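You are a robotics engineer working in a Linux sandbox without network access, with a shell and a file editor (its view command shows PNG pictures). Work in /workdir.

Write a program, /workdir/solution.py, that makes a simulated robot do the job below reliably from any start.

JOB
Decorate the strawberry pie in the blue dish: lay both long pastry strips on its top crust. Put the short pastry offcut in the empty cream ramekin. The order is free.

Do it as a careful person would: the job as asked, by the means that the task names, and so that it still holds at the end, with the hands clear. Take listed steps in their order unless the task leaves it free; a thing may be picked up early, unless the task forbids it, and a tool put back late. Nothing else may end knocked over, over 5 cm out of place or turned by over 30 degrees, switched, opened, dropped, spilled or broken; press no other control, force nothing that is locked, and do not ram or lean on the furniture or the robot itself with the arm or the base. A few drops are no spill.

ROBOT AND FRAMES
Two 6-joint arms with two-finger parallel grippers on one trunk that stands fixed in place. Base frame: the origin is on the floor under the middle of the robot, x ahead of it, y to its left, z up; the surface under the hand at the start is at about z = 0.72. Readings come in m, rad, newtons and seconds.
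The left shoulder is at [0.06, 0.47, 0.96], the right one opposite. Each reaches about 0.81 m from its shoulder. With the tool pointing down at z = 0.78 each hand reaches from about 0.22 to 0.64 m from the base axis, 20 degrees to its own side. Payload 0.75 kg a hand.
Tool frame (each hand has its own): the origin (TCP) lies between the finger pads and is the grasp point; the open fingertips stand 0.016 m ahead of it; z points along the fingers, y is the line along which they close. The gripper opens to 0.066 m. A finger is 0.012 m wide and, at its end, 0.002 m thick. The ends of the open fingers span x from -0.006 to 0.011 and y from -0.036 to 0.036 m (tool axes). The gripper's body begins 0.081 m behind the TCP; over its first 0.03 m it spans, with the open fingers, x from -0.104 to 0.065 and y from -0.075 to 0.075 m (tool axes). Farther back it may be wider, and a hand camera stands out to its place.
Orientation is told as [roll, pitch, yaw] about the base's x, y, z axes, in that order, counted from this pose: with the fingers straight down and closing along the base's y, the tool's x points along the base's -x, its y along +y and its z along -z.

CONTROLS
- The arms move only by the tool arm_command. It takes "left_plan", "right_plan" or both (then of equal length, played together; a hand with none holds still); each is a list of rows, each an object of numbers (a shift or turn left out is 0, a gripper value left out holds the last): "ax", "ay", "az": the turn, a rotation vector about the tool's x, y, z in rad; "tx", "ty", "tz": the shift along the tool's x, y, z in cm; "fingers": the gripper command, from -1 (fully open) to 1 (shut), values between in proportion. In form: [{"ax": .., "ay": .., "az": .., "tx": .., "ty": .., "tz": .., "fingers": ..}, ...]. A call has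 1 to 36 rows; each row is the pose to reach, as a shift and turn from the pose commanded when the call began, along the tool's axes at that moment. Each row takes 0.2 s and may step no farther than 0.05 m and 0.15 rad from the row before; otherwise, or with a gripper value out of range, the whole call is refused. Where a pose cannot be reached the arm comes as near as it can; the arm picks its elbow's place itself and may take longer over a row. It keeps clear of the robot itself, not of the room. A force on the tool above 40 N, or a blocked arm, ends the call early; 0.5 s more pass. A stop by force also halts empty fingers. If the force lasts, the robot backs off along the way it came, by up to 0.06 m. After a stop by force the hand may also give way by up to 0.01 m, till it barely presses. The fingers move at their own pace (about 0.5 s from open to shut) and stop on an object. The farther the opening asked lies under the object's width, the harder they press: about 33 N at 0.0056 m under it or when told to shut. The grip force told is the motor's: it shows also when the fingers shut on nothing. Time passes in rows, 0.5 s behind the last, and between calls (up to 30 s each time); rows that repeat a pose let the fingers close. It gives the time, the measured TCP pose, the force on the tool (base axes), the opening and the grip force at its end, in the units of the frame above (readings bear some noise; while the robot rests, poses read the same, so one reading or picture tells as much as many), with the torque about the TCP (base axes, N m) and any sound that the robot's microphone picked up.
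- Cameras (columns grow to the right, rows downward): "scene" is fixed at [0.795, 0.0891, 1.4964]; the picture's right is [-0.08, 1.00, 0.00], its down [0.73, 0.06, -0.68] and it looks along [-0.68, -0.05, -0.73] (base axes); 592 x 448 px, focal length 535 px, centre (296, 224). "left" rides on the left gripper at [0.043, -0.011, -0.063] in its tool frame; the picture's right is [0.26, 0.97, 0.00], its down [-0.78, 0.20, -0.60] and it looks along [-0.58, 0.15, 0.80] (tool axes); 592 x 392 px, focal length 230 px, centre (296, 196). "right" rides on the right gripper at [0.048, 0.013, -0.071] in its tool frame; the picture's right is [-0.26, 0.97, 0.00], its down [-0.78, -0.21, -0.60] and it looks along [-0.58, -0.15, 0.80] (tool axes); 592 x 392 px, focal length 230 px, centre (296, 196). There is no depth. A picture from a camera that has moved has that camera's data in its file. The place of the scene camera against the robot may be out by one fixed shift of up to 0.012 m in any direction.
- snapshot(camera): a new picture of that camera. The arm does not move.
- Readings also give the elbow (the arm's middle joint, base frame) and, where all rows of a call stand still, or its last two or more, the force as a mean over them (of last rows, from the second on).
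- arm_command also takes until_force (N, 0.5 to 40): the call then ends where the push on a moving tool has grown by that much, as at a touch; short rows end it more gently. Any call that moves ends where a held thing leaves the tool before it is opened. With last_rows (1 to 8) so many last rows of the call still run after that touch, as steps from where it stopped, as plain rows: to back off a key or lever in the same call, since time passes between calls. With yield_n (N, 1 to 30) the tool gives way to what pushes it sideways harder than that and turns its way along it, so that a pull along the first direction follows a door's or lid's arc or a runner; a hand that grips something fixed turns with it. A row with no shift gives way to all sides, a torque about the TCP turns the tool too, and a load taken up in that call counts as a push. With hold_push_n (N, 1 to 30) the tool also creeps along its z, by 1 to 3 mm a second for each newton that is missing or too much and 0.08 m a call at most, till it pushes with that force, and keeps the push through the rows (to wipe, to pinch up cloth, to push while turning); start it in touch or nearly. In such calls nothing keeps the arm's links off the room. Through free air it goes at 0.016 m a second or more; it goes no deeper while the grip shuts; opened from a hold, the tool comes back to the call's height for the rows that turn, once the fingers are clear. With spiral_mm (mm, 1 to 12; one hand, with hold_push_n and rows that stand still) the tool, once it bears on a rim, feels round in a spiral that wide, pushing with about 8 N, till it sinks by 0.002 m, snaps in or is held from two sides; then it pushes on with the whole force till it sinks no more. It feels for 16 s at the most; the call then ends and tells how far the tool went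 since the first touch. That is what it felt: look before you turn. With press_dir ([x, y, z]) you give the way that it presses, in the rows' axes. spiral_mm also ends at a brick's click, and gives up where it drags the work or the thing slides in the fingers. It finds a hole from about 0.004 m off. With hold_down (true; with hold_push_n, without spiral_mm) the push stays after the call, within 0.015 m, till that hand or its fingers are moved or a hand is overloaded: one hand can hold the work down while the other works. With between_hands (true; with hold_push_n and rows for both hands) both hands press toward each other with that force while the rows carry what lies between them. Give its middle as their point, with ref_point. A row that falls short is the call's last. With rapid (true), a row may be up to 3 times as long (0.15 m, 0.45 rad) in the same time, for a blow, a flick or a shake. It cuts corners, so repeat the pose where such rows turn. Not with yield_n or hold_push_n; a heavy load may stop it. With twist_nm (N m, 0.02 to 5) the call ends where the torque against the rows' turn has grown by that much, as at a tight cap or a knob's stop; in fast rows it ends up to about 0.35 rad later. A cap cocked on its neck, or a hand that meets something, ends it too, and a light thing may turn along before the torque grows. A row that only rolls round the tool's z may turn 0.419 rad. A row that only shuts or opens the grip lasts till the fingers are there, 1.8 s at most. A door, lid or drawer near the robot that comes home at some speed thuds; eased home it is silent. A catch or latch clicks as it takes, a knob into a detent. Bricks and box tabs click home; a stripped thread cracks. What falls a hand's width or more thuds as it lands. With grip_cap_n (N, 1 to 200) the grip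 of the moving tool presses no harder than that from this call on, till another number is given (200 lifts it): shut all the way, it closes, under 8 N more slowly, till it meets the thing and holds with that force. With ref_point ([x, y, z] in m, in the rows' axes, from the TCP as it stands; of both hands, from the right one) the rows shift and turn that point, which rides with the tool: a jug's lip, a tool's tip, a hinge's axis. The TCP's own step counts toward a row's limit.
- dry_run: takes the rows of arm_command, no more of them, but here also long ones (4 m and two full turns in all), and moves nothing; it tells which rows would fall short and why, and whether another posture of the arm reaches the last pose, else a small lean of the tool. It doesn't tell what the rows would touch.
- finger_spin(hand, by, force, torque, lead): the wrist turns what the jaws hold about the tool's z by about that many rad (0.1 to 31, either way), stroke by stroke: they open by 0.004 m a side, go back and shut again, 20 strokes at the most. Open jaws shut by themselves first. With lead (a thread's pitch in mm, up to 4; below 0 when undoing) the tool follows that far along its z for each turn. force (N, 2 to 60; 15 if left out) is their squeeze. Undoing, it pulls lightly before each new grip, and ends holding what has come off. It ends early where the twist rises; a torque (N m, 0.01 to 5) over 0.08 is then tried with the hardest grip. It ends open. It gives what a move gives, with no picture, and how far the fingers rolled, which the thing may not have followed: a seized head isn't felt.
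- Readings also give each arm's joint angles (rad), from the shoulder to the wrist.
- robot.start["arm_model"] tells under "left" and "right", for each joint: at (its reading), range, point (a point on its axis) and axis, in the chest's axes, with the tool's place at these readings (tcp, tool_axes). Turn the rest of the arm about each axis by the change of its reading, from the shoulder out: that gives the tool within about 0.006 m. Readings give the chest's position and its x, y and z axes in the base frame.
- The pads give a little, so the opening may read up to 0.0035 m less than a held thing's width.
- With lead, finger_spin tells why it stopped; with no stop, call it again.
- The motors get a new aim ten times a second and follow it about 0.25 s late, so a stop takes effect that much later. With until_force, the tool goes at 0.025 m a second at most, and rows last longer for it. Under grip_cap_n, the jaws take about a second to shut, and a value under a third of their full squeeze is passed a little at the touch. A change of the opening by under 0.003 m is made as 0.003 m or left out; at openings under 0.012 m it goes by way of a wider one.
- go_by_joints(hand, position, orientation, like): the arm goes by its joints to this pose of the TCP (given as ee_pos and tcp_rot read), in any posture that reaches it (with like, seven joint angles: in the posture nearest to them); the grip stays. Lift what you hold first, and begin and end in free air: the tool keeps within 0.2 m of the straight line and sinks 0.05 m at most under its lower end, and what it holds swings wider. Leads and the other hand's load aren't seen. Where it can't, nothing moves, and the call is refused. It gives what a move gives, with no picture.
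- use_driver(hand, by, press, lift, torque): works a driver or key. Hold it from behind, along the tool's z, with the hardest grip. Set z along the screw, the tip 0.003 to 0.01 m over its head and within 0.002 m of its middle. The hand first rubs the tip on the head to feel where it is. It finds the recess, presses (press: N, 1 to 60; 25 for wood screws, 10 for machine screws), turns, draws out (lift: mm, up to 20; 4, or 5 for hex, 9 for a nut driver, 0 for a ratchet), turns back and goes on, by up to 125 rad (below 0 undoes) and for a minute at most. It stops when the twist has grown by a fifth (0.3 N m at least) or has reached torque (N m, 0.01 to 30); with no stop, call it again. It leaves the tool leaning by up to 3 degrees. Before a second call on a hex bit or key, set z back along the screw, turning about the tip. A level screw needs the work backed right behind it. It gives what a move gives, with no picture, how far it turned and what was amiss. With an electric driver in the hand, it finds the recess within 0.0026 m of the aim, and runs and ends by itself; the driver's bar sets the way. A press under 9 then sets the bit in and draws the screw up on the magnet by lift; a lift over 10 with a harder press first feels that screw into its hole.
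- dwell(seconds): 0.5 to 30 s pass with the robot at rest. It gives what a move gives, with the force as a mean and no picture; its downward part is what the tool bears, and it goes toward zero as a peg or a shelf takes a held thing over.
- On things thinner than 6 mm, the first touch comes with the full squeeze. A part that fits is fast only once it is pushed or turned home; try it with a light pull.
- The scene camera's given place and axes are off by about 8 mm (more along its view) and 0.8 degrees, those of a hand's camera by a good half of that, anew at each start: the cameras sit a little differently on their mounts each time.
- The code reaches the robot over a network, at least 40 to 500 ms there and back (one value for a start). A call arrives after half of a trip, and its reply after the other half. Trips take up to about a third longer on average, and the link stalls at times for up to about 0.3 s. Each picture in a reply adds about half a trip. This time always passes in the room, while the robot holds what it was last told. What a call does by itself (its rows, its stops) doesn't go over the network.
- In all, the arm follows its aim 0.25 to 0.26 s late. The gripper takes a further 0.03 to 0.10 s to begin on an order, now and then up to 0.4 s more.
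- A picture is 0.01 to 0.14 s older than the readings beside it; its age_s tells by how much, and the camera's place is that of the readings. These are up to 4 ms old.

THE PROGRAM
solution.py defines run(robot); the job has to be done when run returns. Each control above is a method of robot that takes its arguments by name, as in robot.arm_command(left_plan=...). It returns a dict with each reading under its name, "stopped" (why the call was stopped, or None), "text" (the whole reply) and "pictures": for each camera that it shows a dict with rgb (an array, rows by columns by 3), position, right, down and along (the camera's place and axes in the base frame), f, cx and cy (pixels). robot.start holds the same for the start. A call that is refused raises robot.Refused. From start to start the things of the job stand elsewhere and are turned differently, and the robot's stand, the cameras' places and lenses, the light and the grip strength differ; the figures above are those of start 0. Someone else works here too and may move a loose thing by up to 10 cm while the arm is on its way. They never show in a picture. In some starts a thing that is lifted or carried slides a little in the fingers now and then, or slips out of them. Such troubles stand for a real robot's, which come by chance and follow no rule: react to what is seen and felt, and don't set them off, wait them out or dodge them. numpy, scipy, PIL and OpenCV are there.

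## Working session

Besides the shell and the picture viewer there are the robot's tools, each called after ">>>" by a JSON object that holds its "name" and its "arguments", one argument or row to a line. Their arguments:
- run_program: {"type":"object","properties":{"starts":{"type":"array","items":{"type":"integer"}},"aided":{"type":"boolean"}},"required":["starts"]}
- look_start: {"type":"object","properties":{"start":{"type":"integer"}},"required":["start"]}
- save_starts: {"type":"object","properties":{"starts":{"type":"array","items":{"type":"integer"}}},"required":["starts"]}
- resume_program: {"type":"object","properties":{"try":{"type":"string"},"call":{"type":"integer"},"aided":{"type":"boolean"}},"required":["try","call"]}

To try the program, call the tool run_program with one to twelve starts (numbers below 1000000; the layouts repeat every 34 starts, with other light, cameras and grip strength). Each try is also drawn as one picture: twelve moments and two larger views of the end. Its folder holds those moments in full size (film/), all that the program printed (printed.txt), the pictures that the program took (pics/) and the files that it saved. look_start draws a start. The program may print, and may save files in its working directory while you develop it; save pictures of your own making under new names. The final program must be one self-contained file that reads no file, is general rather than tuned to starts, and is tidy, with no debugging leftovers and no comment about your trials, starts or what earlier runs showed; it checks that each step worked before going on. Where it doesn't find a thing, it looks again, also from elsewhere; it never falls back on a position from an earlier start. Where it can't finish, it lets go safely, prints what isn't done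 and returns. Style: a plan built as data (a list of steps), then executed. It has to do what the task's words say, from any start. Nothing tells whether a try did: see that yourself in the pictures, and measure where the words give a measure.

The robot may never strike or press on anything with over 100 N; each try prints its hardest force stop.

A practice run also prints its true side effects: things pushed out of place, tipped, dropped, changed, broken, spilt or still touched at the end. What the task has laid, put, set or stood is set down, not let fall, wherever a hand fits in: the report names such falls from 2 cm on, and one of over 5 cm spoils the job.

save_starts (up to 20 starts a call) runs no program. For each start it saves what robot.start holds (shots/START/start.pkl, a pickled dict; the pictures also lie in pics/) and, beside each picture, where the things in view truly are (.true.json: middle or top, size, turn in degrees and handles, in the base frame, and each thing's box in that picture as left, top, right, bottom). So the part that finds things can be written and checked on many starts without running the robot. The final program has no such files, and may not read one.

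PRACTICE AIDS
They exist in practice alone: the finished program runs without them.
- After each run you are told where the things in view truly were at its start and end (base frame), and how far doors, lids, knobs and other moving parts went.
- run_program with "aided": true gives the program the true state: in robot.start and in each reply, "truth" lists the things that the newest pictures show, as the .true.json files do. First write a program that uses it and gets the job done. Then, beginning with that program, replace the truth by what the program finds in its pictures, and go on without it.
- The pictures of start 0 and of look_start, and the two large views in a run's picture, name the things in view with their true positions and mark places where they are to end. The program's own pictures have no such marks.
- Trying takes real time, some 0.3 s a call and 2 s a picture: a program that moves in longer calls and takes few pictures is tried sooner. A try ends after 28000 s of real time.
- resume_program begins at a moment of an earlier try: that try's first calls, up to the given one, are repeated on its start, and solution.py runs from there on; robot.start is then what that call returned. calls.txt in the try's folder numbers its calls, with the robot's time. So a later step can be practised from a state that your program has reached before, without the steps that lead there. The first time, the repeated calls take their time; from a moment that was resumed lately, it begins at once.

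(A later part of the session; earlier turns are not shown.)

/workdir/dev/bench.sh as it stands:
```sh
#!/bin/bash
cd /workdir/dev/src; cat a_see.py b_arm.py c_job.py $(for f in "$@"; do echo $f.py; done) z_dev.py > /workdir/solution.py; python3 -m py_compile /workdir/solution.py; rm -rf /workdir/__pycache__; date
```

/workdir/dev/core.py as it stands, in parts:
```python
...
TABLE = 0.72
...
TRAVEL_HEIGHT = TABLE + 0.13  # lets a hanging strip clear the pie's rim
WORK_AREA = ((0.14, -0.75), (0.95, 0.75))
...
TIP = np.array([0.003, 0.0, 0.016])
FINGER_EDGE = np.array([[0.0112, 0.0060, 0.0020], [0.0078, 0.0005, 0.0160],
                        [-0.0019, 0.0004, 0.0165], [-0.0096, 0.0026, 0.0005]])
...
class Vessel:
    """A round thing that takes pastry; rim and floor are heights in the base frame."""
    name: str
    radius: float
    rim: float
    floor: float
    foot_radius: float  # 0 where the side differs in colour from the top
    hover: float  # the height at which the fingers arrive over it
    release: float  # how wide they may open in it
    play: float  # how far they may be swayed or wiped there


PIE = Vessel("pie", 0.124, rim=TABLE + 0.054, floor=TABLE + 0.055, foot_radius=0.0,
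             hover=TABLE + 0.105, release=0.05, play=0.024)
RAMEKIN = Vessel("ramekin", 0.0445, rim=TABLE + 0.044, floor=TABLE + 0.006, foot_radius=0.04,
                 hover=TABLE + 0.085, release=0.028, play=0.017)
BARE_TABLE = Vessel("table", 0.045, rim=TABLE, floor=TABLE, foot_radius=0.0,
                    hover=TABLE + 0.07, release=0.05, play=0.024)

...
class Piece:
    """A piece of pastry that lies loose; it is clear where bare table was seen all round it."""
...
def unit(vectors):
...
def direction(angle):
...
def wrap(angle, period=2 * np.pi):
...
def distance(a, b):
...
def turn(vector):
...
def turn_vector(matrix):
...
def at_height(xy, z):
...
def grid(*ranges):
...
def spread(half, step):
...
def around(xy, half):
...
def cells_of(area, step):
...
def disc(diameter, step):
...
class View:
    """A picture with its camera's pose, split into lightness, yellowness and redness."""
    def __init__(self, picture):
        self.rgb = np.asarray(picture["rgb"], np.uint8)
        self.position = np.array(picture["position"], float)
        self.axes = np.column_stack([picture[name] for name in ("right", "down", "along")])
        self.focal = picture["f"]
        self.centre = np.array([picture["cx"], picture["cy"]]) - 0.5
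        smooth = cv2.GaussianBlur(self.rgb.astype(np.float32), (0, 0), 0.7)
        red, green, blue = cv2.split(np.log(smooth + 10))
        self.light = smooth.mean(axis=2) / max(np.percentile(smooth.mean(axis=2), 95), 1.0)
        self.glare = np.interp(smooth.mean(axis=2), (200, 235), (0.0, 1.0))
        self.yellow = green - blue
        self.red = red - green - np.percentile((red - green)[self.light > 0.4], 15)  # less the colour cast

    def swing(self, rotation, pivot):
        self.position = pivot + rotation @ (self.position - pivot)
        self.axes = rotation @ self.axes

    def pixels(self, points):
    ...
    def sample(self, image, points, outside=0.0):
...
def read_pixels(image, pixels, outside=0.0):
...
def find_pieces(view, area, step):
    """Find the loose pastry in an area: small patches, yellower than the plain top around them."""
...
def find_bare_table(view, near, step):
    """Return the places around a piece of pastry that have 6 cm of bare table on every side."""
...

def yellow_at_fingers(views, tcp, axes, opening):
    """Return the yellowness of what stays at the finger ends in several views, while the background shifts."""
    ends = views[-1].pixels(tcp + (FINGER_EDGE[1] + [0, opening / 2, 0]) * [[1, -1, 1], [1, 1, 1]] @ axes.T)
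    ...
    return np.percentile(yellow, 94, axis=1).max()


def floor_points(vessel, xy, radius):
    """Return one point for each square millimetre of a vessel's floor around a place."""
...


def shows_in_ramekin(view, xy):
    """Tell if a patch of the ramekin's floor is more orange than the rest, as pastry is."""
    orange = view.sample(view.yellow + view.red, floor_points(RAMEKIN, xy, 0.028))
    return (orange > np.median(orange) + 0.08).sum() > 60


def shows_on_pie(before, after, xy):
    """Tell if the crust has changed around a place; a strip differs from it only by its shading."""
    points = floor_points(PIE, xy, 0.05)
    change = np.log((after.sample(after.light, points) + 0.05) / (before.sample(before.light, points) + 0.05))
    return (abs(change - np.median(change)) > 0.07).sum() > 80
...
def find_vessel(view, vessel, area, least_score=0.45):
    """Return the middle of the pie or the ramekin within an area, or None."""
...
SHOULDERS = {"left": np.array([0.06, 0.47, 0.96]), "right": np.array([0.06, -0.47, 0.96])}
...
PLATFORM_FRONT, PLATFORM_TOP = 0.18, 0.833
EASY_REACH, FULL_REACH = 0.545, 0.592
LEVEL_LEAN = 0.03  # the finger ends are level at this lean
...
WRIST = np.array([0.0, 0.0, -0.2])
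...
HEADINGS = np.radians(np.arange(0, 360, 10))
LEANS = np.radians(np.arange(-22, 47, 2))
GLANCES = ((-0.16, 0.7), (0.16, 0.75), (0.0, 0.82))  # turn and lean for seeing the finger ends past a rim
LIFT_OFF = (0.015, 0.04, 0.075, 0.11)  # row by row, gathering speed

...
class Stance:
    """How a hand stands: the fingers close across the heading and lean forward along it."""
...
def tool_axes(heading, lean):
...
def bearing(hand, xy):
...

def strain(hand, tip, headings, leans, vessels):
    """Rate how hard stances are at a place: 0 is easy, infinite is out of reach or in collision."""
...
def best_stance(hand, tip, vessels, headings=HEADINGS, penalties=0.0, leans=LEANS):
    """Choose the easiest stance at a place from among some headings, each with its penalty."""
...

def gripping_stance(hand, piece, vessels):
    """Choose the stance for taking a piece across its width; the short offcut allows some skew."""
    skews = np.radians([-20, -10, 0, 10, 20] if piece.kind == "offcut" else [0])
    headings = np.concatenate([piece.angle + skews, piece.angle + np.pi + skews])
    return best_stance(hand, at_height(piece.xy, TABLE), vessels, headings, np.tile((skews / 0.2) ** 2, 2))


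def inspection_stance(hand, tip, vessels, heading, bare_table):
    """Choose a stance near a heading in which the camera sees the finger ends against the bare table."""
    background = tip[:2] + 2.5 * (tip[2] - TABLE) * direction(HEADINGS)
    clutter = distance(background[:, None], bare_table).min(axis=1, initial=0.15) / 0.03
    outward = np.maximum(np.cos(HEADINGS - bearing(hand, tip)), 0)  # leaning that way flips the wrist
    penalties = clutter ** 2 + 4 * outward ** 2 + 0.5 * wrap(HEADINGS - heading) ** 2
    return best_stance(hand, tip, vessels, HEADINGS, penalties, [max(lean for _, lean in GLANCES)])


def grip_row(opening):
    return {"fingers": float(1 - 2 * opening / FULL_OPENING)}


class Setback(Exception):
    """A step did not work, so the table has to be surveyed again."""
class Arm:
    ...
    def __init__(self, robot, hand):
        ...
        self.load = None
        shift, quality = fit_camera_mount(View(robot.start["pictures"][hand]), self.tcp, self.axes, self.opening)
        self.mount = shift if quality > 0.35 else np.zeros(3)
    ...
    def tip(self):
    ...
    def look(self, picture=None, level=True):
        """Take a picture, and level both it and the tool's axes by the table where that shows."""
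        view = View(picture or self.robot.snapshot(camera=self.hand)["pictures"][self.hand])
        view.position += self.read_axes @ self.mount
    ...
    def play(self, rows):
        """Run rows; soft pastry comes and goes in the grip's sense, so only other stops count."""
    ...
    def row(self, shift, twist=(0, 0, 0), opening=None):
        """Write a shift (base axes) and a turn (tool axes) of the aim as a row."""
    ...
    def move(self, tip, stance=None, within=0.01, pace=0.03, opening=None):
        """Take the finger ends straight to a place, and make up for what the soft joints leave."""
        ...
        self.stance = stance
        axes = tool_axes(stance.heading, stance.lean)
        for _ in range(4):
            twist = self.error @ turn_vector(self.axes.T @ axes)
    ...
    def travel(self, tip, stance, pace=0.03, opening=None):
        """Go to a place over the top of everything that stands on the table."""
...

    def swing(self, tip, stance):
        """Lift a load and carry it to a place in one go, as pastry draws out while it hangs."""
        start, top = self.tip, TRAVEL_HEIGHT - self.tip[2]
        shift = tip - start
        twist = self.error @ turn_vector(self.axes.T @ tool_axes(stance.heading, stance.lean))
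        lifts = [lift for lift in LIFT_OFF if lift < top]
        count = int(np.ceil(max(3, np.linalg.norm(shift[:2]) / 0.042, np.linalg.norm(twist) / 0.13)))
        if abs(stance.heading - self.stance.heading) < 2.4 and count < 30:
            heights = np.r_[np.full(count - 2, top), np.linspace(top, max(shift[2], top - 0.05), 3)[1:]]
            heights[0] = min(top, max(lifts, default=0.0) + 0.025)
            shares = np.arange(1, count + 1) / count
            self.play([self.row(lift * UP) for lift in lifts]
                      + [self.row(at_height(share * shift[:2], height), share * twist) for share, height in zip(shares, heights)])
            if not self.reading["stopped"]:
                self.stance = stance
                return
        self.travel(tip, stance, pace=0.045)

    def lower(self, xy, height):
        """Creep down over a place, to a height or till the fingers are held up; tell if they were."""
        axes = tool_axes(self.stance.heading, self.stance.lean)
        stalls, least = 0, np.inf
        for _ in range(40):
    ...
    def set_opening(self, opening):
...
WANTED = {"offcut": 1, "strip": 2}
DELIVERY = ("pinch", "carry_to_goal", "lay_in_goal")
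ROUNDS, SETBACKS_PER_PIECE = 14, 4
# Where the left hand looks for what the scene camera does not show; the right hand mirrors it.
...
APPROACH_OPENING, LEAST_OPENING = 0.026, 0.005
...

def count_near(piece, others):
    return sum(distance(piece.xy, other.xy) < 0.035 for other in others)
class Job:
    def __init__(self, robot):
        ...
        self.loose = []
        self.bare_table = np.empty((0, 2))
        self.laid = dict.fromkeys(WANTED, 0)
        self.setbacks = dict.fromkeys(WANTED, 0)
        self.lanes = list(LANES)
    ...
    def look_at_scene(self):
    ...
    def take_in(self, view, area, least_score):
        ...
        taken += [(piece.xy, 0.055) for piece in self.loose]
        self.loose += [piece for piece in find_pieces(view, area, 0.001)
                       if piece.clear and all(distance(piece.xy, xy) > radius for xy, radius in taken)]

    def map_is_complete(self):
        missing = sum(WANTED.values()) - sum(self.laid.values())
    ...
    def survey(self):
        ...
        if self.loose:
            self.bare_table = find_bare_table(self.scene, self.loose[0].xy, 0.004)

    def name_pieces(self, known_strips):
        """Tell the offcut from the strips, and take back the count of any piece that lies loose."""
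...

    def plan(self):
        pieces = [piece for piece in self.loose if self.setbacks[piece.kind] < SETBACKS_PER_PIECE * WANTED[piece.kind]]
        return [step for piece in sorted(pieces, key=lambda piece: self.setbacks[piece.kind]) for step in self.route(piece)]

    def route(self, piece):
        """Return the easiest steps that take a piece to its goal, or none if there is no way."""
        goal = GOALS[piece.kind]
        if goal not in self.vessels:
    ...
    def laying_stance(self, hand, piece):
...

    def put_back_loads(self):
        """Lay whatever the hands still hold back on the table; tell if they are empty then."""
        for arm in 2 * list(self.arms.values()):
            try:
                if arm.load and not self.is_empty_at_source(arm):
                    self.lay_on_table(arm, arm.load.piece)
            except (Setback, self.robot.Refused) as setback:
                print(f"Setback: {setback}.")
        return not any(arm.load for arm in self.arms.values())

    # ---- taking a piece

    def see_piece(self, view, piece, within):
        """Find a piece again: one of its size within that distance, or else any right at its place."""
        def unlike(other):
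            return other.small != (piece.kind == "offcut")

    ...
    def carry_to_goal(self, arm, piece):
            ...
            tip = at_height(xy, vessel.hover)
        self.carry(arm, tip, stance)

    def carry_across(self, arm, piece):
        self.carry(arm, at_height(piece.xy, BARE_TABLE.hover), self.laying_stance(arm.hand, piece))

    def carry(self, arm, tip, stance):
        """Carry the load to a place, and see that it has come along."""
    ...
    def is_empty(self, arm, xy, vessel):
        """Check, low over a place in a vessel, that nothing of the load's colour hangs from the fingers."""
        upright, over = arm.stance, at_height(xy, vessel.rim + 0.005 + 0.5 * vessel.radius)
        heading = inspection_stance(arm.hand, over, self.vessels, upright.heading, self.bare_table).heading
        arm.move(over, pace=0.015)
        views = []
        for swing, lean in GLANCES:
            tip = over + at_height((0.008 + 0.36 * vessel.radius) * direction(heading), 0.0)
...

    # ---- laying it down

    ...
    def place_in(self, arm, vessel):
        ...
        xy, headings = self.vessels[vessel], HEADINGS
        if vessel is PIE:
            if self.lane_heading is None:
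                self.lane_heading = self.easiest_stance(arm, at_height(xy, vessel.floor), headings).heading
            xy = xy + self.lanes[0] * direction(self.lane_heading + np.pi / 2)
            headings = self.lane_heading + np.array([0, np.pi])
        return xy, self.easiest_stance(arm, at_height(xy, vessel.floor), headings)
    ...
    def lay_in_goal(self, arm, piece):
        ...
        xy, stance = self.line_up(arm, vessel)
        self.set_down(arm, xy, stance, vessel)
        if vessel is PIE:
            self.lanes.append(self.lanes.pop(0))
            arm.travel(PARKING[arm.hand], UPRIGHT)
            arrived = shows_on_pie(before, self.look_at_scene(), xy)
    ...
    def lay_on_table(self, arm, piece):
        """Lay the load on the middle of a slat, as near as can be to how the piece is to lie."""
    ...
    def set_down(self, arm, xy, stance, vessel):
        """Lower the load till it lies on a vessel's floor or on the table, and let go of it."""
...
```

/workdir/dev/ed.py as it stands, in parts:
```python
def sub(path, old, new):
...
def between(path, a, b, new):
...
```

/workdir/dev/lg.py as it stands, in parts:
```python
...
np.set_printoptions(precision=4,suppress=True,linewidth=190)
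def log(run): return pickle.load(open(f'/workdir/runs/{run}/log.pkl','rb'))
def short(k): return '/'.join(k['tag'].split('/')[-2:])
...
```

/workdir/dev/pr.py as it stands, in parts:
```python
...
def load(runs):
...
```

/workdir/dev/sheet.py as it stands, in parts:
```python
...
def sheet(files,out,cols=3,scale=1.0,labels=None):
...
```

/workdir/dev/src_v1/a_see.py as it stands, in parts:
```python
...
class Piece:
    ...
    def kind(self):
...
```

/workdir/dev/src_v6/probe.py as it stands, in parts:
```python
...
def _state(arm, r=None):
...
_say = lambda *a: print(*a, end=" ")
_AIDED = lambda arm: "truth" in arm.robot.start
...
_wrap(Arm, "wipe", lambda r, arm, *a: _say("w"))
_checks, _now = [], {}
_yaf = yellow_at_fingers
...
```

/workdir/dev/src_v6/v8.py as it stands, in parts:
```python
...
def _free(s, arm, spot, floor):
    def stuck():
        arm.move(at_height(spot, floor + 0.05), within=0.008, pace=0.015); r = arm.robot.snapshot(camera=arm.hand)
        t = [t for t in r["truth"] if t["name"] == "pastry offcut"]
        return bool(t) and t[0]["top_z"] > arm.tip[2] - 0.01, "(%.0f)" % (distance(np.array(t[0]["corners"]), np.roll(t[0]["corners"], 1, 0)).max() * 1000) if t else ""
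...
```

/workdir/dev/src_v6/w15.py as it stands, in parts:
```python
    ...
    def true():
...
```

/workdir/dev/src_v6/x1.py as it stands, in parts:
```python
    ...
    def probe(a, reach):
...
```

```bash
cd /workdir && python3 dev/lg.py 064_start27 all 89 112 | grep -v "offcut" | cut -c1-200; python3 dev/lg.py 064_start27 pics 89 112
```

```text
89 pinch/look_at_scene strip [0.349, 0.028, 0.722] top 0.724 sides [12. 71.]
89 pinch/look_at_scene strip [0.449, 0.035, 0.722] top 0.724 sides [62. 14.]
90 squeeze/play l 1 [0 0 0] t 120.9 [0.4463, 0.0212, 0.7372] F [-16.5, 16.6, 6.6] 0.026 
91 squeeze/play l 1 [0 0 0] t 121.9 [0.4464, 0.0212, 0.7372] F [-14.3, 15.5, 5.6] 0.026 
92 squeeze/play l 1 [0 0 0] t 123.2 [0.4467, 0.0212, 0.7373] F [-8.9, 10.2, 6.7] 0.0125 
93 squeeze/play l 1 [0 0 0] t 124.2 [0.4468, 0.0212, 0.7373] F [-14.8, 17.1, 4.8] 0.013 
94 squeeze/play l 1 [0 0 0] t 125.3 [0.4468, 0.0212, 0.7373] F [-13.6, 15.4, 5.3] 0.013 
95 swing/play l 13 [ 312.  -113.6 -121.7] t 128.7 [0.3576, 0.3451, 0.8323] F [12.3, -5.1, -5.0] 0.013 
96 carry/look_at_scene strip [0.349, 0.028, 0.722] top 0.724 sides [12. 71.]
96 carry/look_at_scene strip [0.448, 0.037, 0.722] top 0.725 sides [68. 11.]
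97 move/play l 2 [ -0.9  -1.4 -33.8] t 130.5 [0.3533, 0.3501, 0.8616] F [0.1, 1.0, -10.5] 0.013 
98 move/play l 12 [-336.  -24.   19.] t 133.9 [0.4536, 0.0265, 0.8786] F [-20.4, 23.0, -2.3] 0.013 
99 move/play l 3 [ 4.4 -6.5 72.4] t 135.3 [0.4488, 0.0251, 0.8118] F [3.8, -3.6, 5.4] 0.013 
100 move/play l 4 [ 4.4 -1.5 48. ] t 137.0 [0.4454, 0.027, 0.76] F [-10.5, 12.4, 4.4] 0.013 
101 move/play l 8 [-14.5  -1.6  -0.7] t 139.4 [0.4408, 0.0135, 0.761] F [-20.4, 14.4, 6.5] 0.013 
102 g/is_empty strip [0.349, 0.028, 0.722] top 0.724 sides [12. 71.]
102 g/is_empty strip [0.445, 0.021, 0.725] top 0.735 sides [76. 12.]
103 move/play l 4 [ 0.2 -0.7 -0.5] t 141.6 [0.4377, 0.0171, 0.745] F [16.9, -12.4, -8.9] 0.0133 
104 move/play l 1 [-13.1   2.6 -10.1] t 142.7 [0.4391, 0.0173, 0.7566] F [16.8, -12.1, -10.2] 0.013 
105 g/is_empty strip [0.349, 0.028, 0.722] top 0.724 sides [12. 71.]
105 g/is_empty strip [0.444, 0.022, 0.726] top 0.734 sides [76. 11.]
106 move/play l 2 [-4.2  3.4 -1.5] t 144.4 [0.4449, 0.0093, 0.7819] F [-16.6, 11.3, 4.9] 0.013 
107 move/play l 2 [18.8 -4.8 10.6] t 145.7 [0.4429, 0.0137, 0.7612] F [-17.3, 11.8, 5.9] 0.013 
108 g/is_empty strip [0.349, 0.028, 0.722] top 0.724 sides [12. 71.]
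108 g/is_empty strip [0.444, 0.014, 0.726] top 0.738 sides [63. 14.]
109 yellow_at_fingers/_state strip [0.349, 0.028, 0.722] top 0.724 sides [12. 71.]
109 yellow_at_fingers/_state strip [0.443, 0.014, 0.726] top 0.737 sides [63. 14.]
110 move/play l 7 [  6.7  -0.7 -11.3] t 148.9 [0.4478, 0.0277, 0.7619] F [-19.3, 20.7, 3.1] 0.013 
111 lay_in_goal/line_up strip [0.349, 0.028, 0.722] top 0.724 sides [12. 71.]
111 lay_in_goal/line_up strip [0.457, 0.037, 0.733] top 0.745 sides [13. 48.]
112 line_up/look_at_scene strip [0.349, 0.028, 0.722] top 0.724 sides [12. 71.]
112 line_up/look_at_scene strip [0.457, 0.037, 0.733] top 0.745 sides [13. 49.]
```

View /workdir/dev/view/a.png

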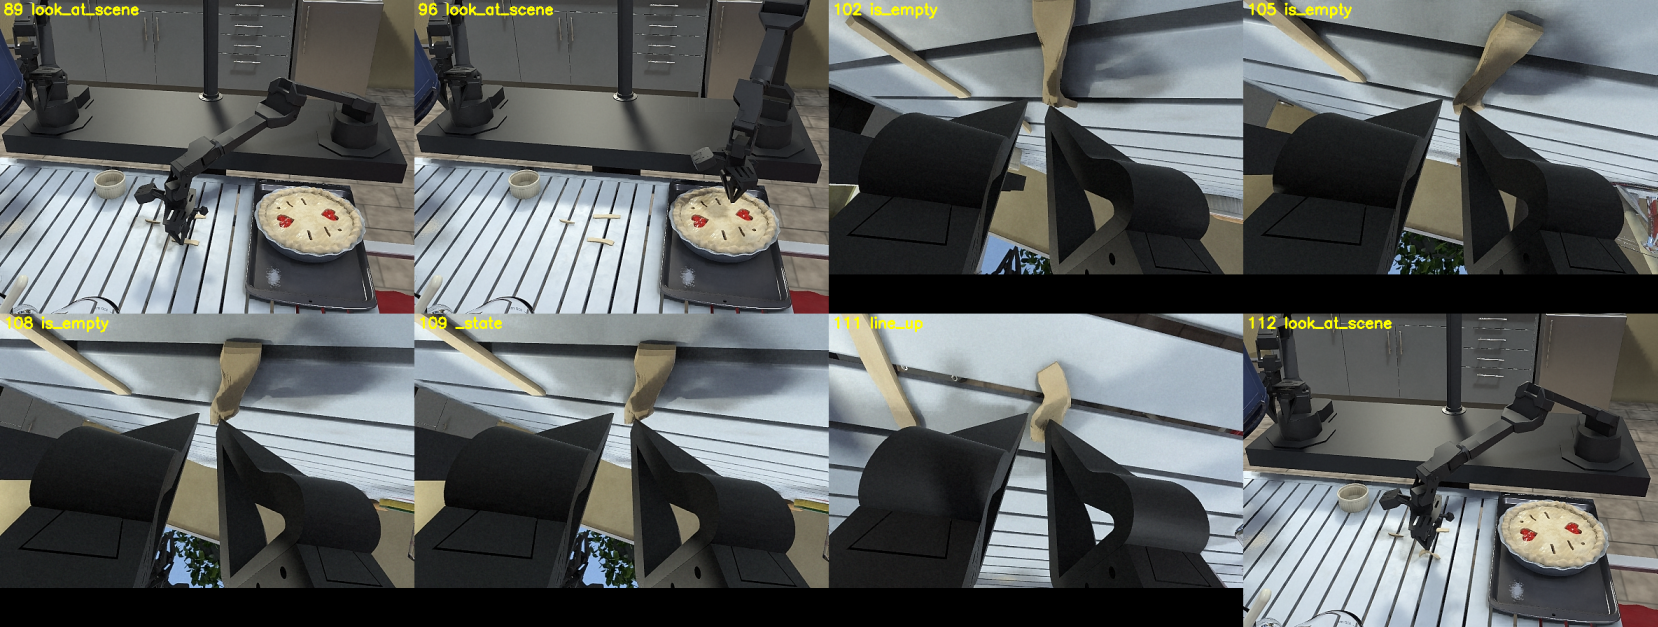

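```bash
cd /workdir && cat > dev/t3.py <<'E'
import sys,glob,os; sys.path.insert(0,'/workdir/dev')
from lg import *
from core import *
D=[]
for d in sorted(glob.glob('/workdir/runs/05[1-9]_*')+glob.glob('/workdir/runs/06*')+glob.glob('/workdir/runs/07*')):
    if not os.path.exists(d+'/log.pkl'): continue
    L=log(os.path.basename(d))
    for i,(n,k,r) in enumerate(L):
        if n=='snapshot' and k['camera']!='scene' and 'truth' in r and k['tag'].split('/')[-1] in('lay_in_goal','line_up'):
            T={t['name']:t for t in r['truth']}
            if 'ramekin' not in T: continue
            p=r['pictures'][k['camera']]; c=np.array(T['ramekin']['centre'][:2])
            if distance(p['position'][:2],c)>0.12 or p['position'][2]>0.885: continue
            o=T.get('pastry offcut'); inside=o is not None and distance(o['centre'][:2],c)<0.035 and o['centre'][2]<0.74
            if k['tag'].endswith('line_up') and inside: continue
            D.append(dict(name=os.path.basename(d).replace('start','')+f'.{i}',pic=p,c=c,inside=inside))
pickle.dump(D,open('/workdir/dev/ram.pkl','wb')); print(len(D),sum(d['inside'] for d in D))
ims,labs=[],[]
for d in D:
    v=View(d['pic']); d['xy']=find_vessel(v,RAMEKIN,around(d['c'],0.04))
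    if d['xy'] is None: continue
    u=v.pixels(at_height(d['xy'],RAMEKIN.floor)).astype(int)
    im=cv2.getRectSubPix(v.rgb,(140,140),(float(u[0]),float(u[1])))
    ims.append(im[...,::-1]); labs.append(d['name'][1:].split('.')[0]+('+' if d['inside'] else '-')+str(int(shows_in_ramekin(v,d['xy']))))
pickle.dump(D,open('/workdir/dev/ram.pkl','wb'))
sheet(ims,'/workdir/dev/view/a.png',10,1,labs)
E
python3 dev/t3.py
```

```text
57 16
```

View /workdir/dev/view/a.png

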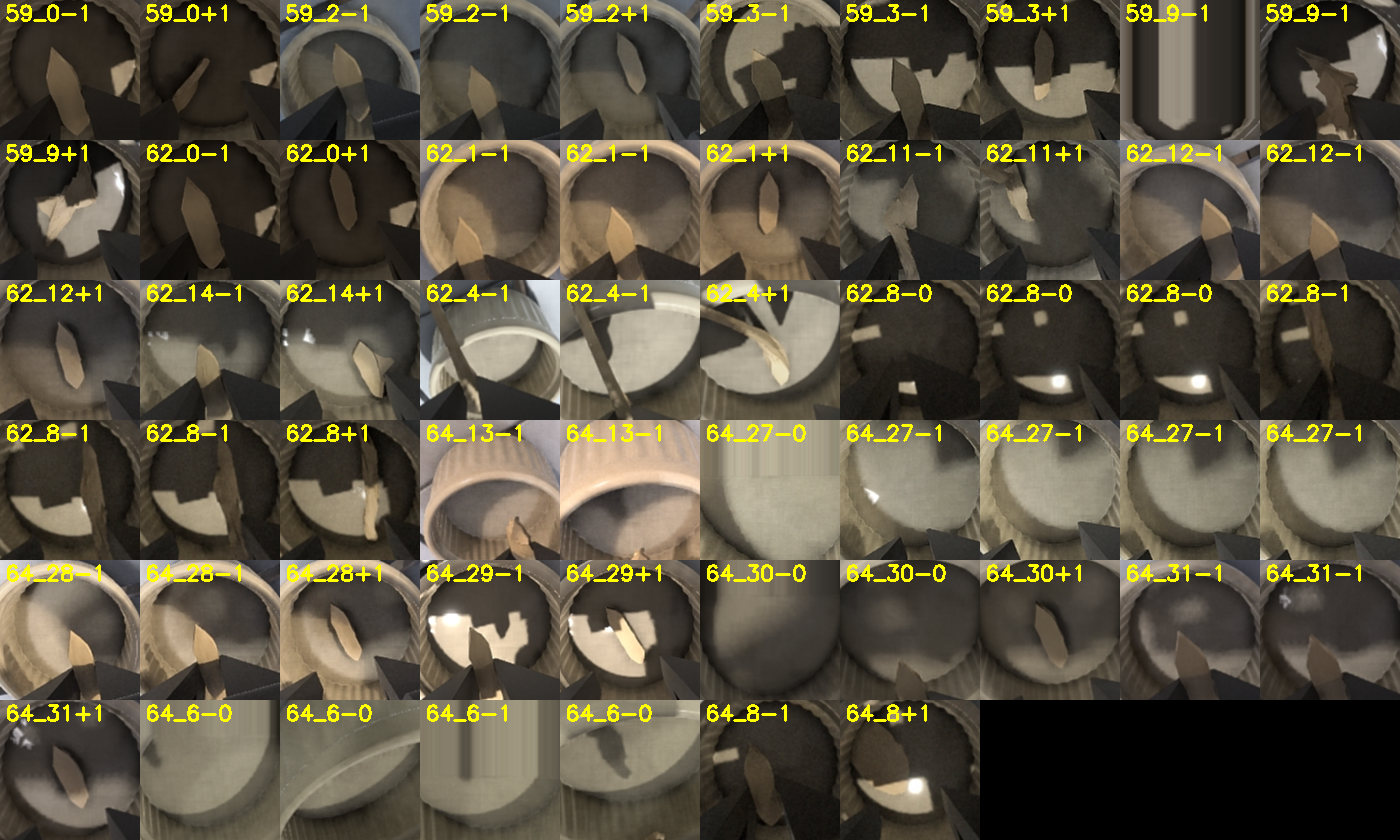

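```bash
cd /workdir && cat > dev/t4.py <<'E'
import sys; sys.path.insert(0,'/workdir/dev')
from lg import *
from core import *
D=pickle.load(open('/workdir/dev/ram.pkl','rb'))
E=['064_27','062_8.','064_6','064_30']
ims,labs=[],[]
for d in D:
    if d['xy'] is None or not(d['inside'] or d['name'].startswith(('064_27','064_6','062_8'))): continue
    v=View(d['pic']); cells=cells_of(around(d['xy'],0.036),0.001); P=at_height(cells,RAMEKIN.floor); m=distance(cells,d['xy'])<0.028
    y,r,l=(v.sample(im,P) for im in(v.yellow,v.red,v.light))
    def top(a): return np.percentile(a[m]-np.median(a[m]),96)
    o=y+r
    th=lambda a:cv2.morphologyEx(cv2.GaussianBlur(a,(0,0),1),cv2.MORPH_TOPHAT,disc(0.025,0.001))
    print(d['name'],'+' if d['inside'] else '-','y %.3f r %.3f o %.3f | tophat r %.3f o %.3f'%(top(y),top(r),top(o),top(th(r)),top(th(o))))
    ims.append(cv2.resize(np.hstack([np.dstack([np.clip((a-np.median(a[m]))*900+100,0,255)]*3) for a in(y,r)]).astype(np.uint8),None,fx=1.5,fy=1.5)); labs.append(d['name'][1:]+'+-'[not d['inside']])
sheet(ims,'/workdir/dev/view/a.png',6,1,labs)
E
python3 dev/t4.py
```

```text
059_0.59 + y 0.074 r 0.043 o 0.120 | tophat r 0.041 o 0.111
059_2.53 + y 0.094 r 0.048 o 0.137 | tophat r 0.035 o 0.096
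059_3.64 + y 0.065 r 0.059 o 0.111 | tophat r 0.051 o 0.102
059_9.70 + y 0.083 r 0.060 o 0.137 | tophat r 0.052 o 0.123
062_0.57 + y 0.068 r 0.047 o 0.113 | tophat r 0.042 o 0.104
062_1.50 + y 0.111 r 0.048 o 0.158 | tophat r 0.037 o 0.099
062_11.71 + y 0.073 r 0.038 o 0.111 | tophat r 0.034 o 0.090
062_12.56 + y 0.125 r 0.066 o 0.201 | tophat r 0.049 o 0.130
062_14.68 + y 0.086 r 0.048 o 0.134 | tophat r 0.040 o 0.107
062_4.419 + y 0.118 r 0.067 o 0.186 | tophat r 0.063 o 0.177
062_8.43 - y 0.050 r 0.036 o 0.057 | tophat r 0.024 o 0.036
062_8.63 - y 0.045 r 0.034 o 0.050 | tophat r 0.017 o 0.033
062_8.64 - y 0.040 r 0.029 o 0.045 | tophat r 0.016 o 0.036
062_8.155 - y 0.101 r 0.066 o 0.161 | tophat r 0.054 o 0.150
062_8.178 - y 0.092 r 0.068 o 0.160 | tophat r 0.063 o 0.169
062_8.202 - y 0.093 r 0.070 o 0.163 | tophat r 0.063 o 0.158
062_8.227 + y 0.083 r 0.060 o 0.136 | tophat r 0.054 o 0.133
064_27.25 - y 0.021 r 0.026 o 0.044 | tophat r 0.008 o 0.016
064_27.27 - y 0.080 r 0.045 o 0.127 | tophat r 0.014 o 0.047
064_27.48 - y 0.071 r 0.044 o 0.118 | tophat r 0.012 o 0.012
064_27.71 - y 0.057 r 0.041 o 0.099 | tophat r 0.017 o 0.013
064_27.72 - y 0.057 r 0.041 o 0.097 | tophat r 0.011 o 0.014
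064_28.55 + y 0.135 r 0.067 o 0.208 | tophat r 0.055 o 0.156
064_29.66 + y 0.093 r 0.045 o 0.121 | tophat r 0.040 o 0.107
064_30.79 + y 0.079 r 0.049 o 0.127 | tophat r 0.047 o 0.129
064_31.59 + y 0.082 r 0.062 o 0.135 | tophat r 0.054 o 0.126
064_6.91 - y 0.012 r 0.014 o 0.017 | tophat r 0.007 o 0.009
064_6.96 - y 0.011 r 0.013 o 0.015 | tophat r 0.008 o 0.022
064_6.101 - y 0.171 r 0.100 o 0.265 | tophat r 0.012 o 0.020
064_6.104 - y 0.011 r 0.010 o 0.014 | tophat r 0.005 o 0.016
064_8.199 + y 0.090 r 0.062 o 0.145 | tophat r 0.019 o 0.066
```

```bash
cd /workdir && python3 - <<'E'
import sys; sys.path.insert(0,'dev')
from ed import *
# ---- seeing
sub(A,'''    hover: float  # the height at which the fingers arrive over it
''','''    hover: float  # the height at which the fingers arrive over it
    glance: float  # the height at which they are checked for pastry that clings
''')
sub(A,'hover=TABLE + 0.105, release','hover=TABLE + 0.105, glance=TABLE + 0.12, release')
sub(A,'hover=TABLE + 0.085, release','hover=TABLE + 0.085, glance=TABLE + 0.074, release')
sub(A,'hover=TABLE + 0.07, release','hover=TABLE + 0.07, glance=TABLE + 0.055, release')
between(A,'def yellow_at_fingers','def floor_points','''def beyond_fingers(view, tcp, axes, opening):
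    """Return the pixels just beyond the finger ends, where pastry that hangs from them shows."""
    ends = view.pixels(tcp + (FINGER_EDGE[1] + [0, opening / 2, 0]) * [[1, -1, 1], [1, 1, 1]] @ axes.T)
    along = unit(ends[1] - ends[0])
    return (ends[:, None, None] + grid(np.arange(-20, 21), np.arange(5, 19)) @ [along, (along[1], -along[0])]).reshape(-1, 2)


def change_between(view, other):
    """Tell for each pixel how much two pictures from one place differ, beyond a small shift."""
    first, second = (np.log(cv2.GaussianBlur(each.rgb.astype(np.float32), (0, 0), 1.0) + 25) for each in (view, other))
    second += np.median(first - second, axis=(0, 1))
    square = np.ones((3, 3))
    return np.maximum(first - cv2.dilate(second, square), cv2.erode(second, square) - first).max(axis=2)


''')
between(A,'def floor_points','def shows_on_pie','''def shows_in_ramekin(view, xy):
    """Tell if a narrow patch of the ramekin's floor is more orange than its surroundings, as pastry is."""
    cells = cells_of(around(xy, 0.036), 0.001)
    orange = cv2.GaussianBlur(view.sample(view.yellow + view.red, at_height(cells, RAMEKIN.floor)), (0, 0), 1)
    ridges = cv2.morphologyEx(orange, cv2.MORPH_TOPHAT, disc(0.027, 0.001))[distance(cells, xy) < 0.028]
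    return np.percentile(ridges, 96) - np.median(ridges) > 0.055


''')
sub(A,'''    points = floor_points(PIE, xy, 0.05)
''','''    cells = cells_of(around(xy, 0.05), 0.001)
    points = at_height(cells[distance(cells, xy) < 0.05], PIE.floor)
''')
# ---- reaching
sub(B,'EASY_REACH, FULL_REACH = 0.545, 0.592','EASY_REACH, FULL_REACH = 0.545, 0.586  # farther out, the joints\' friction reads as a collision')
sub(B,'GLANCES = ((-0.16, 0.7), (0.16, 0.75), (0.0, 0.82))  # turn and lean for seeing the finger ends past a rim','GLANCE_LEAN = 0.82  # for seeing the finger ends past a rim')
sub(B,'''def strain(hand''','''def within_reach(hand, tip, stance):
    """Return the tool's axes for a stance, tipped about the finger ends if the wrist would be too far out."""
    axes = tool_axes(stance.heading, stance.lean)
    for _ in range(30):
        tool = axes @ (WRIST - TIP)
        if distance(tip + tool, SHOULDERS[hand]) > FULL_REACH:
            axes = turn(0.01 * unit(np.cross(tool, SHOULDERS[hand] - tip))) @ axes
    return axes


def strain(hand''')
between(B,'def gripping_stance','def grip_row','''def gripping_stance(hand, piece, vessels):
    """Choose the stance for taking a piece across its width, with some skew where that is needed."""
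    skews = np.radians(spread(50, 10))
    headings = np.concatenate([piece.angle + skews, piece.angle + np.pi + skews])
    penalties = (skews / EASY_SKEWS[piece.kind]) ** 2
    return best_stance(hand, at_height(piece.xy, TABLE), vessels, headings, np.tile(penalties, 2))


def glancing_stance(hand, tip, vessels, heading, bare_table):
    """Choose a stance near a heading in which the camera sees the finger ends against the bare table."""
    background = tip[:2] + 3 * (tip[2] - TABLE) * direction(HEADINGS)
    clutter = distance(background[:, None], bare_table).min(axis=1, initial=0.1) / 0.04
    outward = np.maximum(np.cos(HEADINGS - bearing(hand, tip)), 0)  # leaning that way flips the wrist
    penalties = clutter ** 2 + 4 * outward ** 2 + 0.5 * wrap(HEADINGS - heading) ** 2
    stance = best_stance(hand, tip, vessels, HEADINGS, penalties, [GLANCE_LEAN])
    return stance if np.isfinite(stance.strain) else Stance(heading, GLANCE_LEAN)


''')
sub(B,'LIFT_OFF = ','EASY_SKEWS = {"offcut": 0.2, "strip": 0.06}\nLIFT_OFF = ')
sub(B,'''        axes = tool_axes(stance.heading, stance.lean)
        for _ in range(4):''','''        axes = within_reach(self.hand, tip, stance)
        for _ in range(4):''')
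sub(B,'''        axes = tool_axes(self.stance.heading, self.stance.lean)
        stalls, least''','''        axes = within_reach(self.hand, at_height(xy, height), self.stance)
        stalls, least''')
between(B,'    def swing','    def lower','''    def swing(self, tip, stance):
        """Lift a load and carry it to a place in one go, as pastry draws out while it hangs."""
        start, axes = self.tip, within_reach(self.hand, at_height(tip[:2], TRAVEL_HEIGHT), stance)
        inward = 0.12 * direction(bearing(self.hand, start)) + 0.6 * np.sin(self.stance.lean) * direction(self.stance.heading)
        top = TRAVEL_HEIGHT - start[2]
        lifts = [at_height(-lift * inward, lift) for lift in LIFT_OFF if lift < top]
        lifted = lifts[-1] if lifts else np.zeros(3)
        shift, twist = tip - start + (self.axes - axes) @ TIP, self.error @ turn_vector(self.axes.T @ axes)
        count = int(np.ceil(max(3, distance(shift[:2], lifted[:2]) / 0.042, np.linalg.norm(twist) / 0.13)))
        if abs(stance.heading - self.stance.heading) < 2.4 and count < 30:
            heights = np.r_[np.full(count - 2, top), np.linspace(top, max(shift[2], top - 0.05), 3)[1:]]
            heights[0] = min(top, lifted[2] + 0.025)
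            shares = np.arange(1, count + 1) / count
            path = np.column_stack([lifted[:2] + np.outer(shares, shift[:2] - lifted[:2]), heights])
            self.play([self.row(lift) for lift in lifts] + [self.row(point, share * twist) for point, share in zip(path, shares)])
            if not self.reading["stopped"]:
                self.stance = stance
                return
        self.travel(tip, stance, pace=0.045)

''')
# ---- job
sub(C,'''        self.bare_table = np.empty((0, 2))
''','''        self.bare_table = np.empty((0, 2))
        self.known_ground = np.empty((0, 2))  # where pastry or bare table has been seen
''')
sub(C,'''        self.loose += [piece for piece in find_pieces(view, area, 0.001)
                       if piece.clear and all(distance(piece.xy, xy) > radius for xy, radius in taken)]
''','''        self.loose += [piece for piece in find_pieces(view, area, 0.001)
                       if (piece.clear or (distance(self.known_ground, piece.xy) < 0.05).any())
                       and all(distance(piece.xy, xy) > radius for xy, radius in taken)]
''')
sub(C,'''            self.bare_table = find_bare_table(self.scene, self.loose[0].xy, 0.004)
''','''            self.bare_table = find_bare_table(self.scene, self.loose[0].xy, 0.004)
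            self.known_ground = np.vstack([self.known_ground, self.bare_table, *(piece.xy for piece in self.loose)])
''')
between(C,'    def plan(self)','    def route','''    def plan(self):
        """Return the steps for all loose pieces; those that gave trouble or have to be passed on come last."""
        routes = [(self.setbacks[piece.kind], self.route(piece)) for piece in self.loose
                  if self.setbacks[piece.kind] < SETBACKS_PER_PIECE * WANTED[piece.kind]]
        return [step for _, steps in sorted(routes, key=lambda route: (len(route[1]), route[0])) for step in steps]

''')
sub(C,'ROUNDS, SETBACKS_PER_PIECE = 14, 4','ROUNDS, SETBACKS_PER_PIECE = 16, 6')
between(C,'    def put_back_loads','    # ---- taking','''    def put_back_loads(self):
        """Lay whatever the hands still hold back on the table; tell if they are empty then."""
        for arm in 2 * list(self.arms.values()):
            try:
                if arm.load:
                    self.put_back(arm, arm.load.piece)
            except (Setback, self.robot.Refused) as setback:
                print(f"Setback: {setback}.")
        return not any(arm.load for arm in self.arms.values())

    def put_back(self, arm, piece):
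        arm.travel(at_height(piece.xy, BARE_TABLE.hover), gripping_stance(arm.hand, piece, self.vessels))
        if not self.is_empty(arm, piece.xy, BARE_TABLE):
            self.lay_on_table(arm, piece)

''')
sub(C,'''        self.carry(arm, tip, stance)
''','''        self.carry(arm, tip, stance, vessel)
''')
sub(C,'self.laying_stance(arm.hand, piece))\n\n    def carry(','self.laying_stance(arm.hand, piece), BARE_TABLE)\n\n    def carry(')
between(C,'    def carry(self','    # ---- laying','''    def carry(self, arm, tip, stance, vessel):
        """Carry the load to a place over a vessel, and see that it has come along."""
        piece = arm.load.piece
        arm.swing(tip, stance)
        left_behind = any(distance(other.xy, piece.xy) < 0.06
                          for other in find_pieces(self.look_at_scene(), around(piece.xy, 0.12), 0.001))
        if left_behind and self.is_empty(arm, tip[:2], vessel):
            raise Setback(f"the {piece.kind} did not come up")

    def is_empty(self, arm, xy, vessel):
        """Check, low over a place in a vessel, that nothing of the load's colour hangs from the fingers.

        Open fingers are opened a little more: what clings moves with them, and the background does not.
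        """
        upright, over, opening = arm.stance, at_height(xy, vessel.glance), arm.opening
        stance = glancing_stance(arm.hand, over, self.vessels, upright.heading, self.bare_table)
        arm.move(over, pace=0.015)
        arm.move(over + at_height((0.008 + 0.36 * vessel.radius) * direction(stance.heading), 0.0), stance, 0.006, 0.02)
        if pastry_at_fingers(arm) < 30:
            arm.load = None
        arm.move(over, upright, pace=0.025)
        return arm.load is None

''')
sub(C,'''def count_near''','''def pastry_at_fingers(arm):
    """Count the pixels at the finger ends that have the load's colour.

    Open fingers are moved between two pictures: what clings moves with them, and the background does not.
    """
    opening, let_go = arm.opening, arm.opening > APPROACH_OPENING - 0.003
    if let_go:
        arm.set_opening(opening + 0.012)
        other = arm.look(level=False)
        arm.set_opening(opening)
    view = arm.look(level=False)
    pastry = view.yellow > arm.load.piece.yellow - 0.08
    if let_go:
        pastry &= change_between(view, other) > 0.05
    return read_pixels(pastry.astype(float), beyond_fingers(view, arm.tcp, arm.axes, arm.opening)).sum()


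def count_near''')
sub(C,'''        """Check, low over a place in a vessel, that nothing of the load's colour hangs from the fingers.

        Open fingers are opened a little more: what clings moves with them, and the background does not.
        """
        upright, over, opening = arm.stance, at_height(xy, vessel.glance), arm.opening
''','''        """Check, low over a place in a vessel, that nothing hangs from the fingers."""
        upright, over = arm.stance, at_height(xy, vessel.glance)
''')
sub(C,'''        self.set_down(arm, xy, stance, vessel)
        if vessel is PIE:
            self.lanes.append(self.lanes.pop(0))
            arm.travel''','''        if vessel is PIE:
            self.lanes.append(self.lanes.pop(0))
        self.set_down(arm, xy, stance, vessel)
        if vessel is PIE:
            arm.travel''')
P='/workdir/dev/src/probe.py'
between(P,'_checks, _now',None,'''_checks = []
_paf = pastry_at_fingers
def pastry_at_fingers(arm):
    n = len(arm.robot.log); s = _paf(arm); R = [r for name, k, r in arm.robot.log[n:] if name == "snapshot"]
    st = _state(arm, R[-1]) if _AIDED(arm) else ""
    view = arm.look(R[-1]["pictures"][arm.hand], level=False)
    _checks.append(dict(rgbs=[r["pictures"][arm.hand]["rgb"] for r in R], zone=beyond_fingers(view, arm.tcp, arm.axes, arm.opening), state=st, score=s, ref=arm.load.piece.yellow))
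    _pickle.dump(_checks, open("checks.pkl", "wb")); _say(f"{st}:{s:.0f}")
    return (999 if st[0] == "H" else 0) if globals().get("BY_TRUTH") else s
''')
E
dev/build.sh; cat > dev/plans.py <<'E'
import sys,pickle,glob; sys.path.insert(0,'/workdir/dev')
from core import *
import json
for s in map(int,sys.argv[1:]):
    st=pickle.load(open(f'/workdir/shots/{s}/start.pkl','rb'))
    T={}
    for f in glob.glob(f'/workdir/shots/{s}/**/*.true.json',recursive=True):
        j=json.load(open(f)); 
        for t in (j if isinstance(j,list) else j.get('things',j.get('truth'))): T[(t['name'],tuple(np.round(t['centre'][:2],2)))]=t
    job=Job.__new__(Job); job.arms=dict.fromkeys(SHOULDERS); job.vessels={}; job.loose=[]; job.setbacks=dict.fromkeys(WANTED,0)
    for (n,_),t in T.items():
        xy=np.array(t['centre'][:2])
        if n=='ramekin': job.vessels[RAMEKIN]=xy
        if n=='pie dish': job.vessels[PIE]=xy
        if n in('pastry strip','pastry offcut'):
            c=np.array(t['corners'])[:,:2]; e=max((c[1]-c[0],c[2]-c[1]),key=np.linalg.norm)
            job.loose.append(Piece(xy,np.arctan2(e[1],e[0]),0,True,None,0,n[7:]))
    v=View(st['pictures']['scene']); ps=[p for p in find_pieces(v,WORK_AREA,0.001)]
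    cl=[p for p in ps if p.clear]
    job.bare_table=find_bare_table(v,cl[0].xy,0.004) if cl else np.empty((0,2))
    kg=np.vstack([job.bare_table,*(p.xy for p in job.loose)])
    bad=[np.round(p.xy,2).tolist() for p in ps if not p.clear and (distance(kg,p.xy)<0.05).any() and min(distance(p.xy,q.xy) for q in job.loose)>0.05 and all(distance(p.xy,xy)>V.radius+0.01 for V,xy in job.vessels.items())]
    out=[]
    for step in job.plan():
        if step.action=='pinch':
            g=gripping_stance(step.hand,step.piece,job.vessels); out.append(f"{step.piece.kind[0]}{step.hand[0].upper()}{np.degrees(g.lean):.0f}"+(f"/{np.degrees(wrap(g.heading-step.piece.angle,np.pi)):.0f}" if abs(wrap(g.heading-step.piece.angle,np.pi))>0.01 else ''))
    print(s,' '.join(out),('decoys',bad) if bad else '',end='; ')
E
python3 dev/plans.py $(seq 0 33)
```

```text
1101 /workdir/solution.py
0 oR2 sL2 sL2 ; 1 oR2 sL2 sL2 ; 2 oR2 sL2 sL2 ; 3 oR2 sL2 sL2 ; 4 sL18 sL22 oL44 oR20 ; 5 oR2 sL2 sL2 ; 6 sL18 sL22 oL44 oR20 ; 7 oR2 sL2 sL2 ; 8 oR2 sR2 sR2 ; 9 oR2 sL2 sL2 ; 10 sL42 ; 11 oR2 sL2 sL2 ; 12 oR2 sL2 sL2 ; 13 sL16 sL22 oL44 oR18 ; 14 oR2 sL2 sL2 ; 15 oR2 sL2 sL2 ; 16 oR2 sL2 sL2 ; 17 sL18 sL22 oL44 oR20 ; 18 sL18 sL22 oL44 oR20 ; 19 oR2 sL2 sL2 ; 20 oR2 sL2 sL2 ; 21 oR2 sL2 sL2 ; 22 oR4 sL2 sL2 ; 23 oR2 sL2 sL2 ; 24 oR2 sL2 sL2 ; 25 oR4 sL2 sL2 ; 26 oR4 sL2 sL2 ; 27 oR2 sL2 sL2 ; 28 oR2 sL2 sL2 ; 29 oR2 sL2 sL2 ; 30 oR2 sL2 sL2 ; 31 oR2 sL2 sL2 ; 32 oR2 sL2 sL2 ; 33 oR2 sL2 sL2 ; 
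```

```bash
cd /workdir && python3 dev/plans.py $(seq 40 67) $(seq 100 159) | tr ';' '\n' | grep -E "decoys|/" ; python3 - <<'E'
import json,glob,numpy as np
for s in (10,44,112,146):
    for f in glob.glob(f'/workdir/shots/{s}/**/*scene*.true.json',recursive=True):
        j=json.load(open(f))
        print(s,[(t['name'],t['centre'][:2],round(float(np.hypot(t['centre'][0]-.06,t['centre'][1]-.47)),3),round(float(np.hypot(t['centre'][0]-.06,t['centre'][1]+.47)),3)) for t in j if t['name'] not in('strawberry pie','baking sheet')])
E
cat > dev/src/m.py <<'E'
BY_TRUTH = True
def vary(job, arm, p):
    global PINCH_OFFSET
    PINCH_OFFSET = 0.014 if p.kind == "strip" and not job.setbacks["strip"] and gripping_stance(arm.hand, p, job.vessels).lean < 0.1 else 0.005
E
dev/bench.sh probe m
```

```text
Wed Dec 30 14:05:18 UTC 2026Traceback (most recent call last):
  File "/workdir/dev/plans.py", line 5, in <module>
    st=pickle.load(open(f'/workdir/shots/{s}/start.pkl','rb'))
                   ~~~~^^^^^^^^^^^^^^^^^^^^^^^^^^^^^^^^^^^^^^
FileNotFoundError: [Errno 2] No such file or directory: '/workdir/shots/41/start.pkl'
Traceback (most recent call last):
  File "<stdin>", line 5, in <module>
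TypeError: string indices must be integers, not 'str'
```

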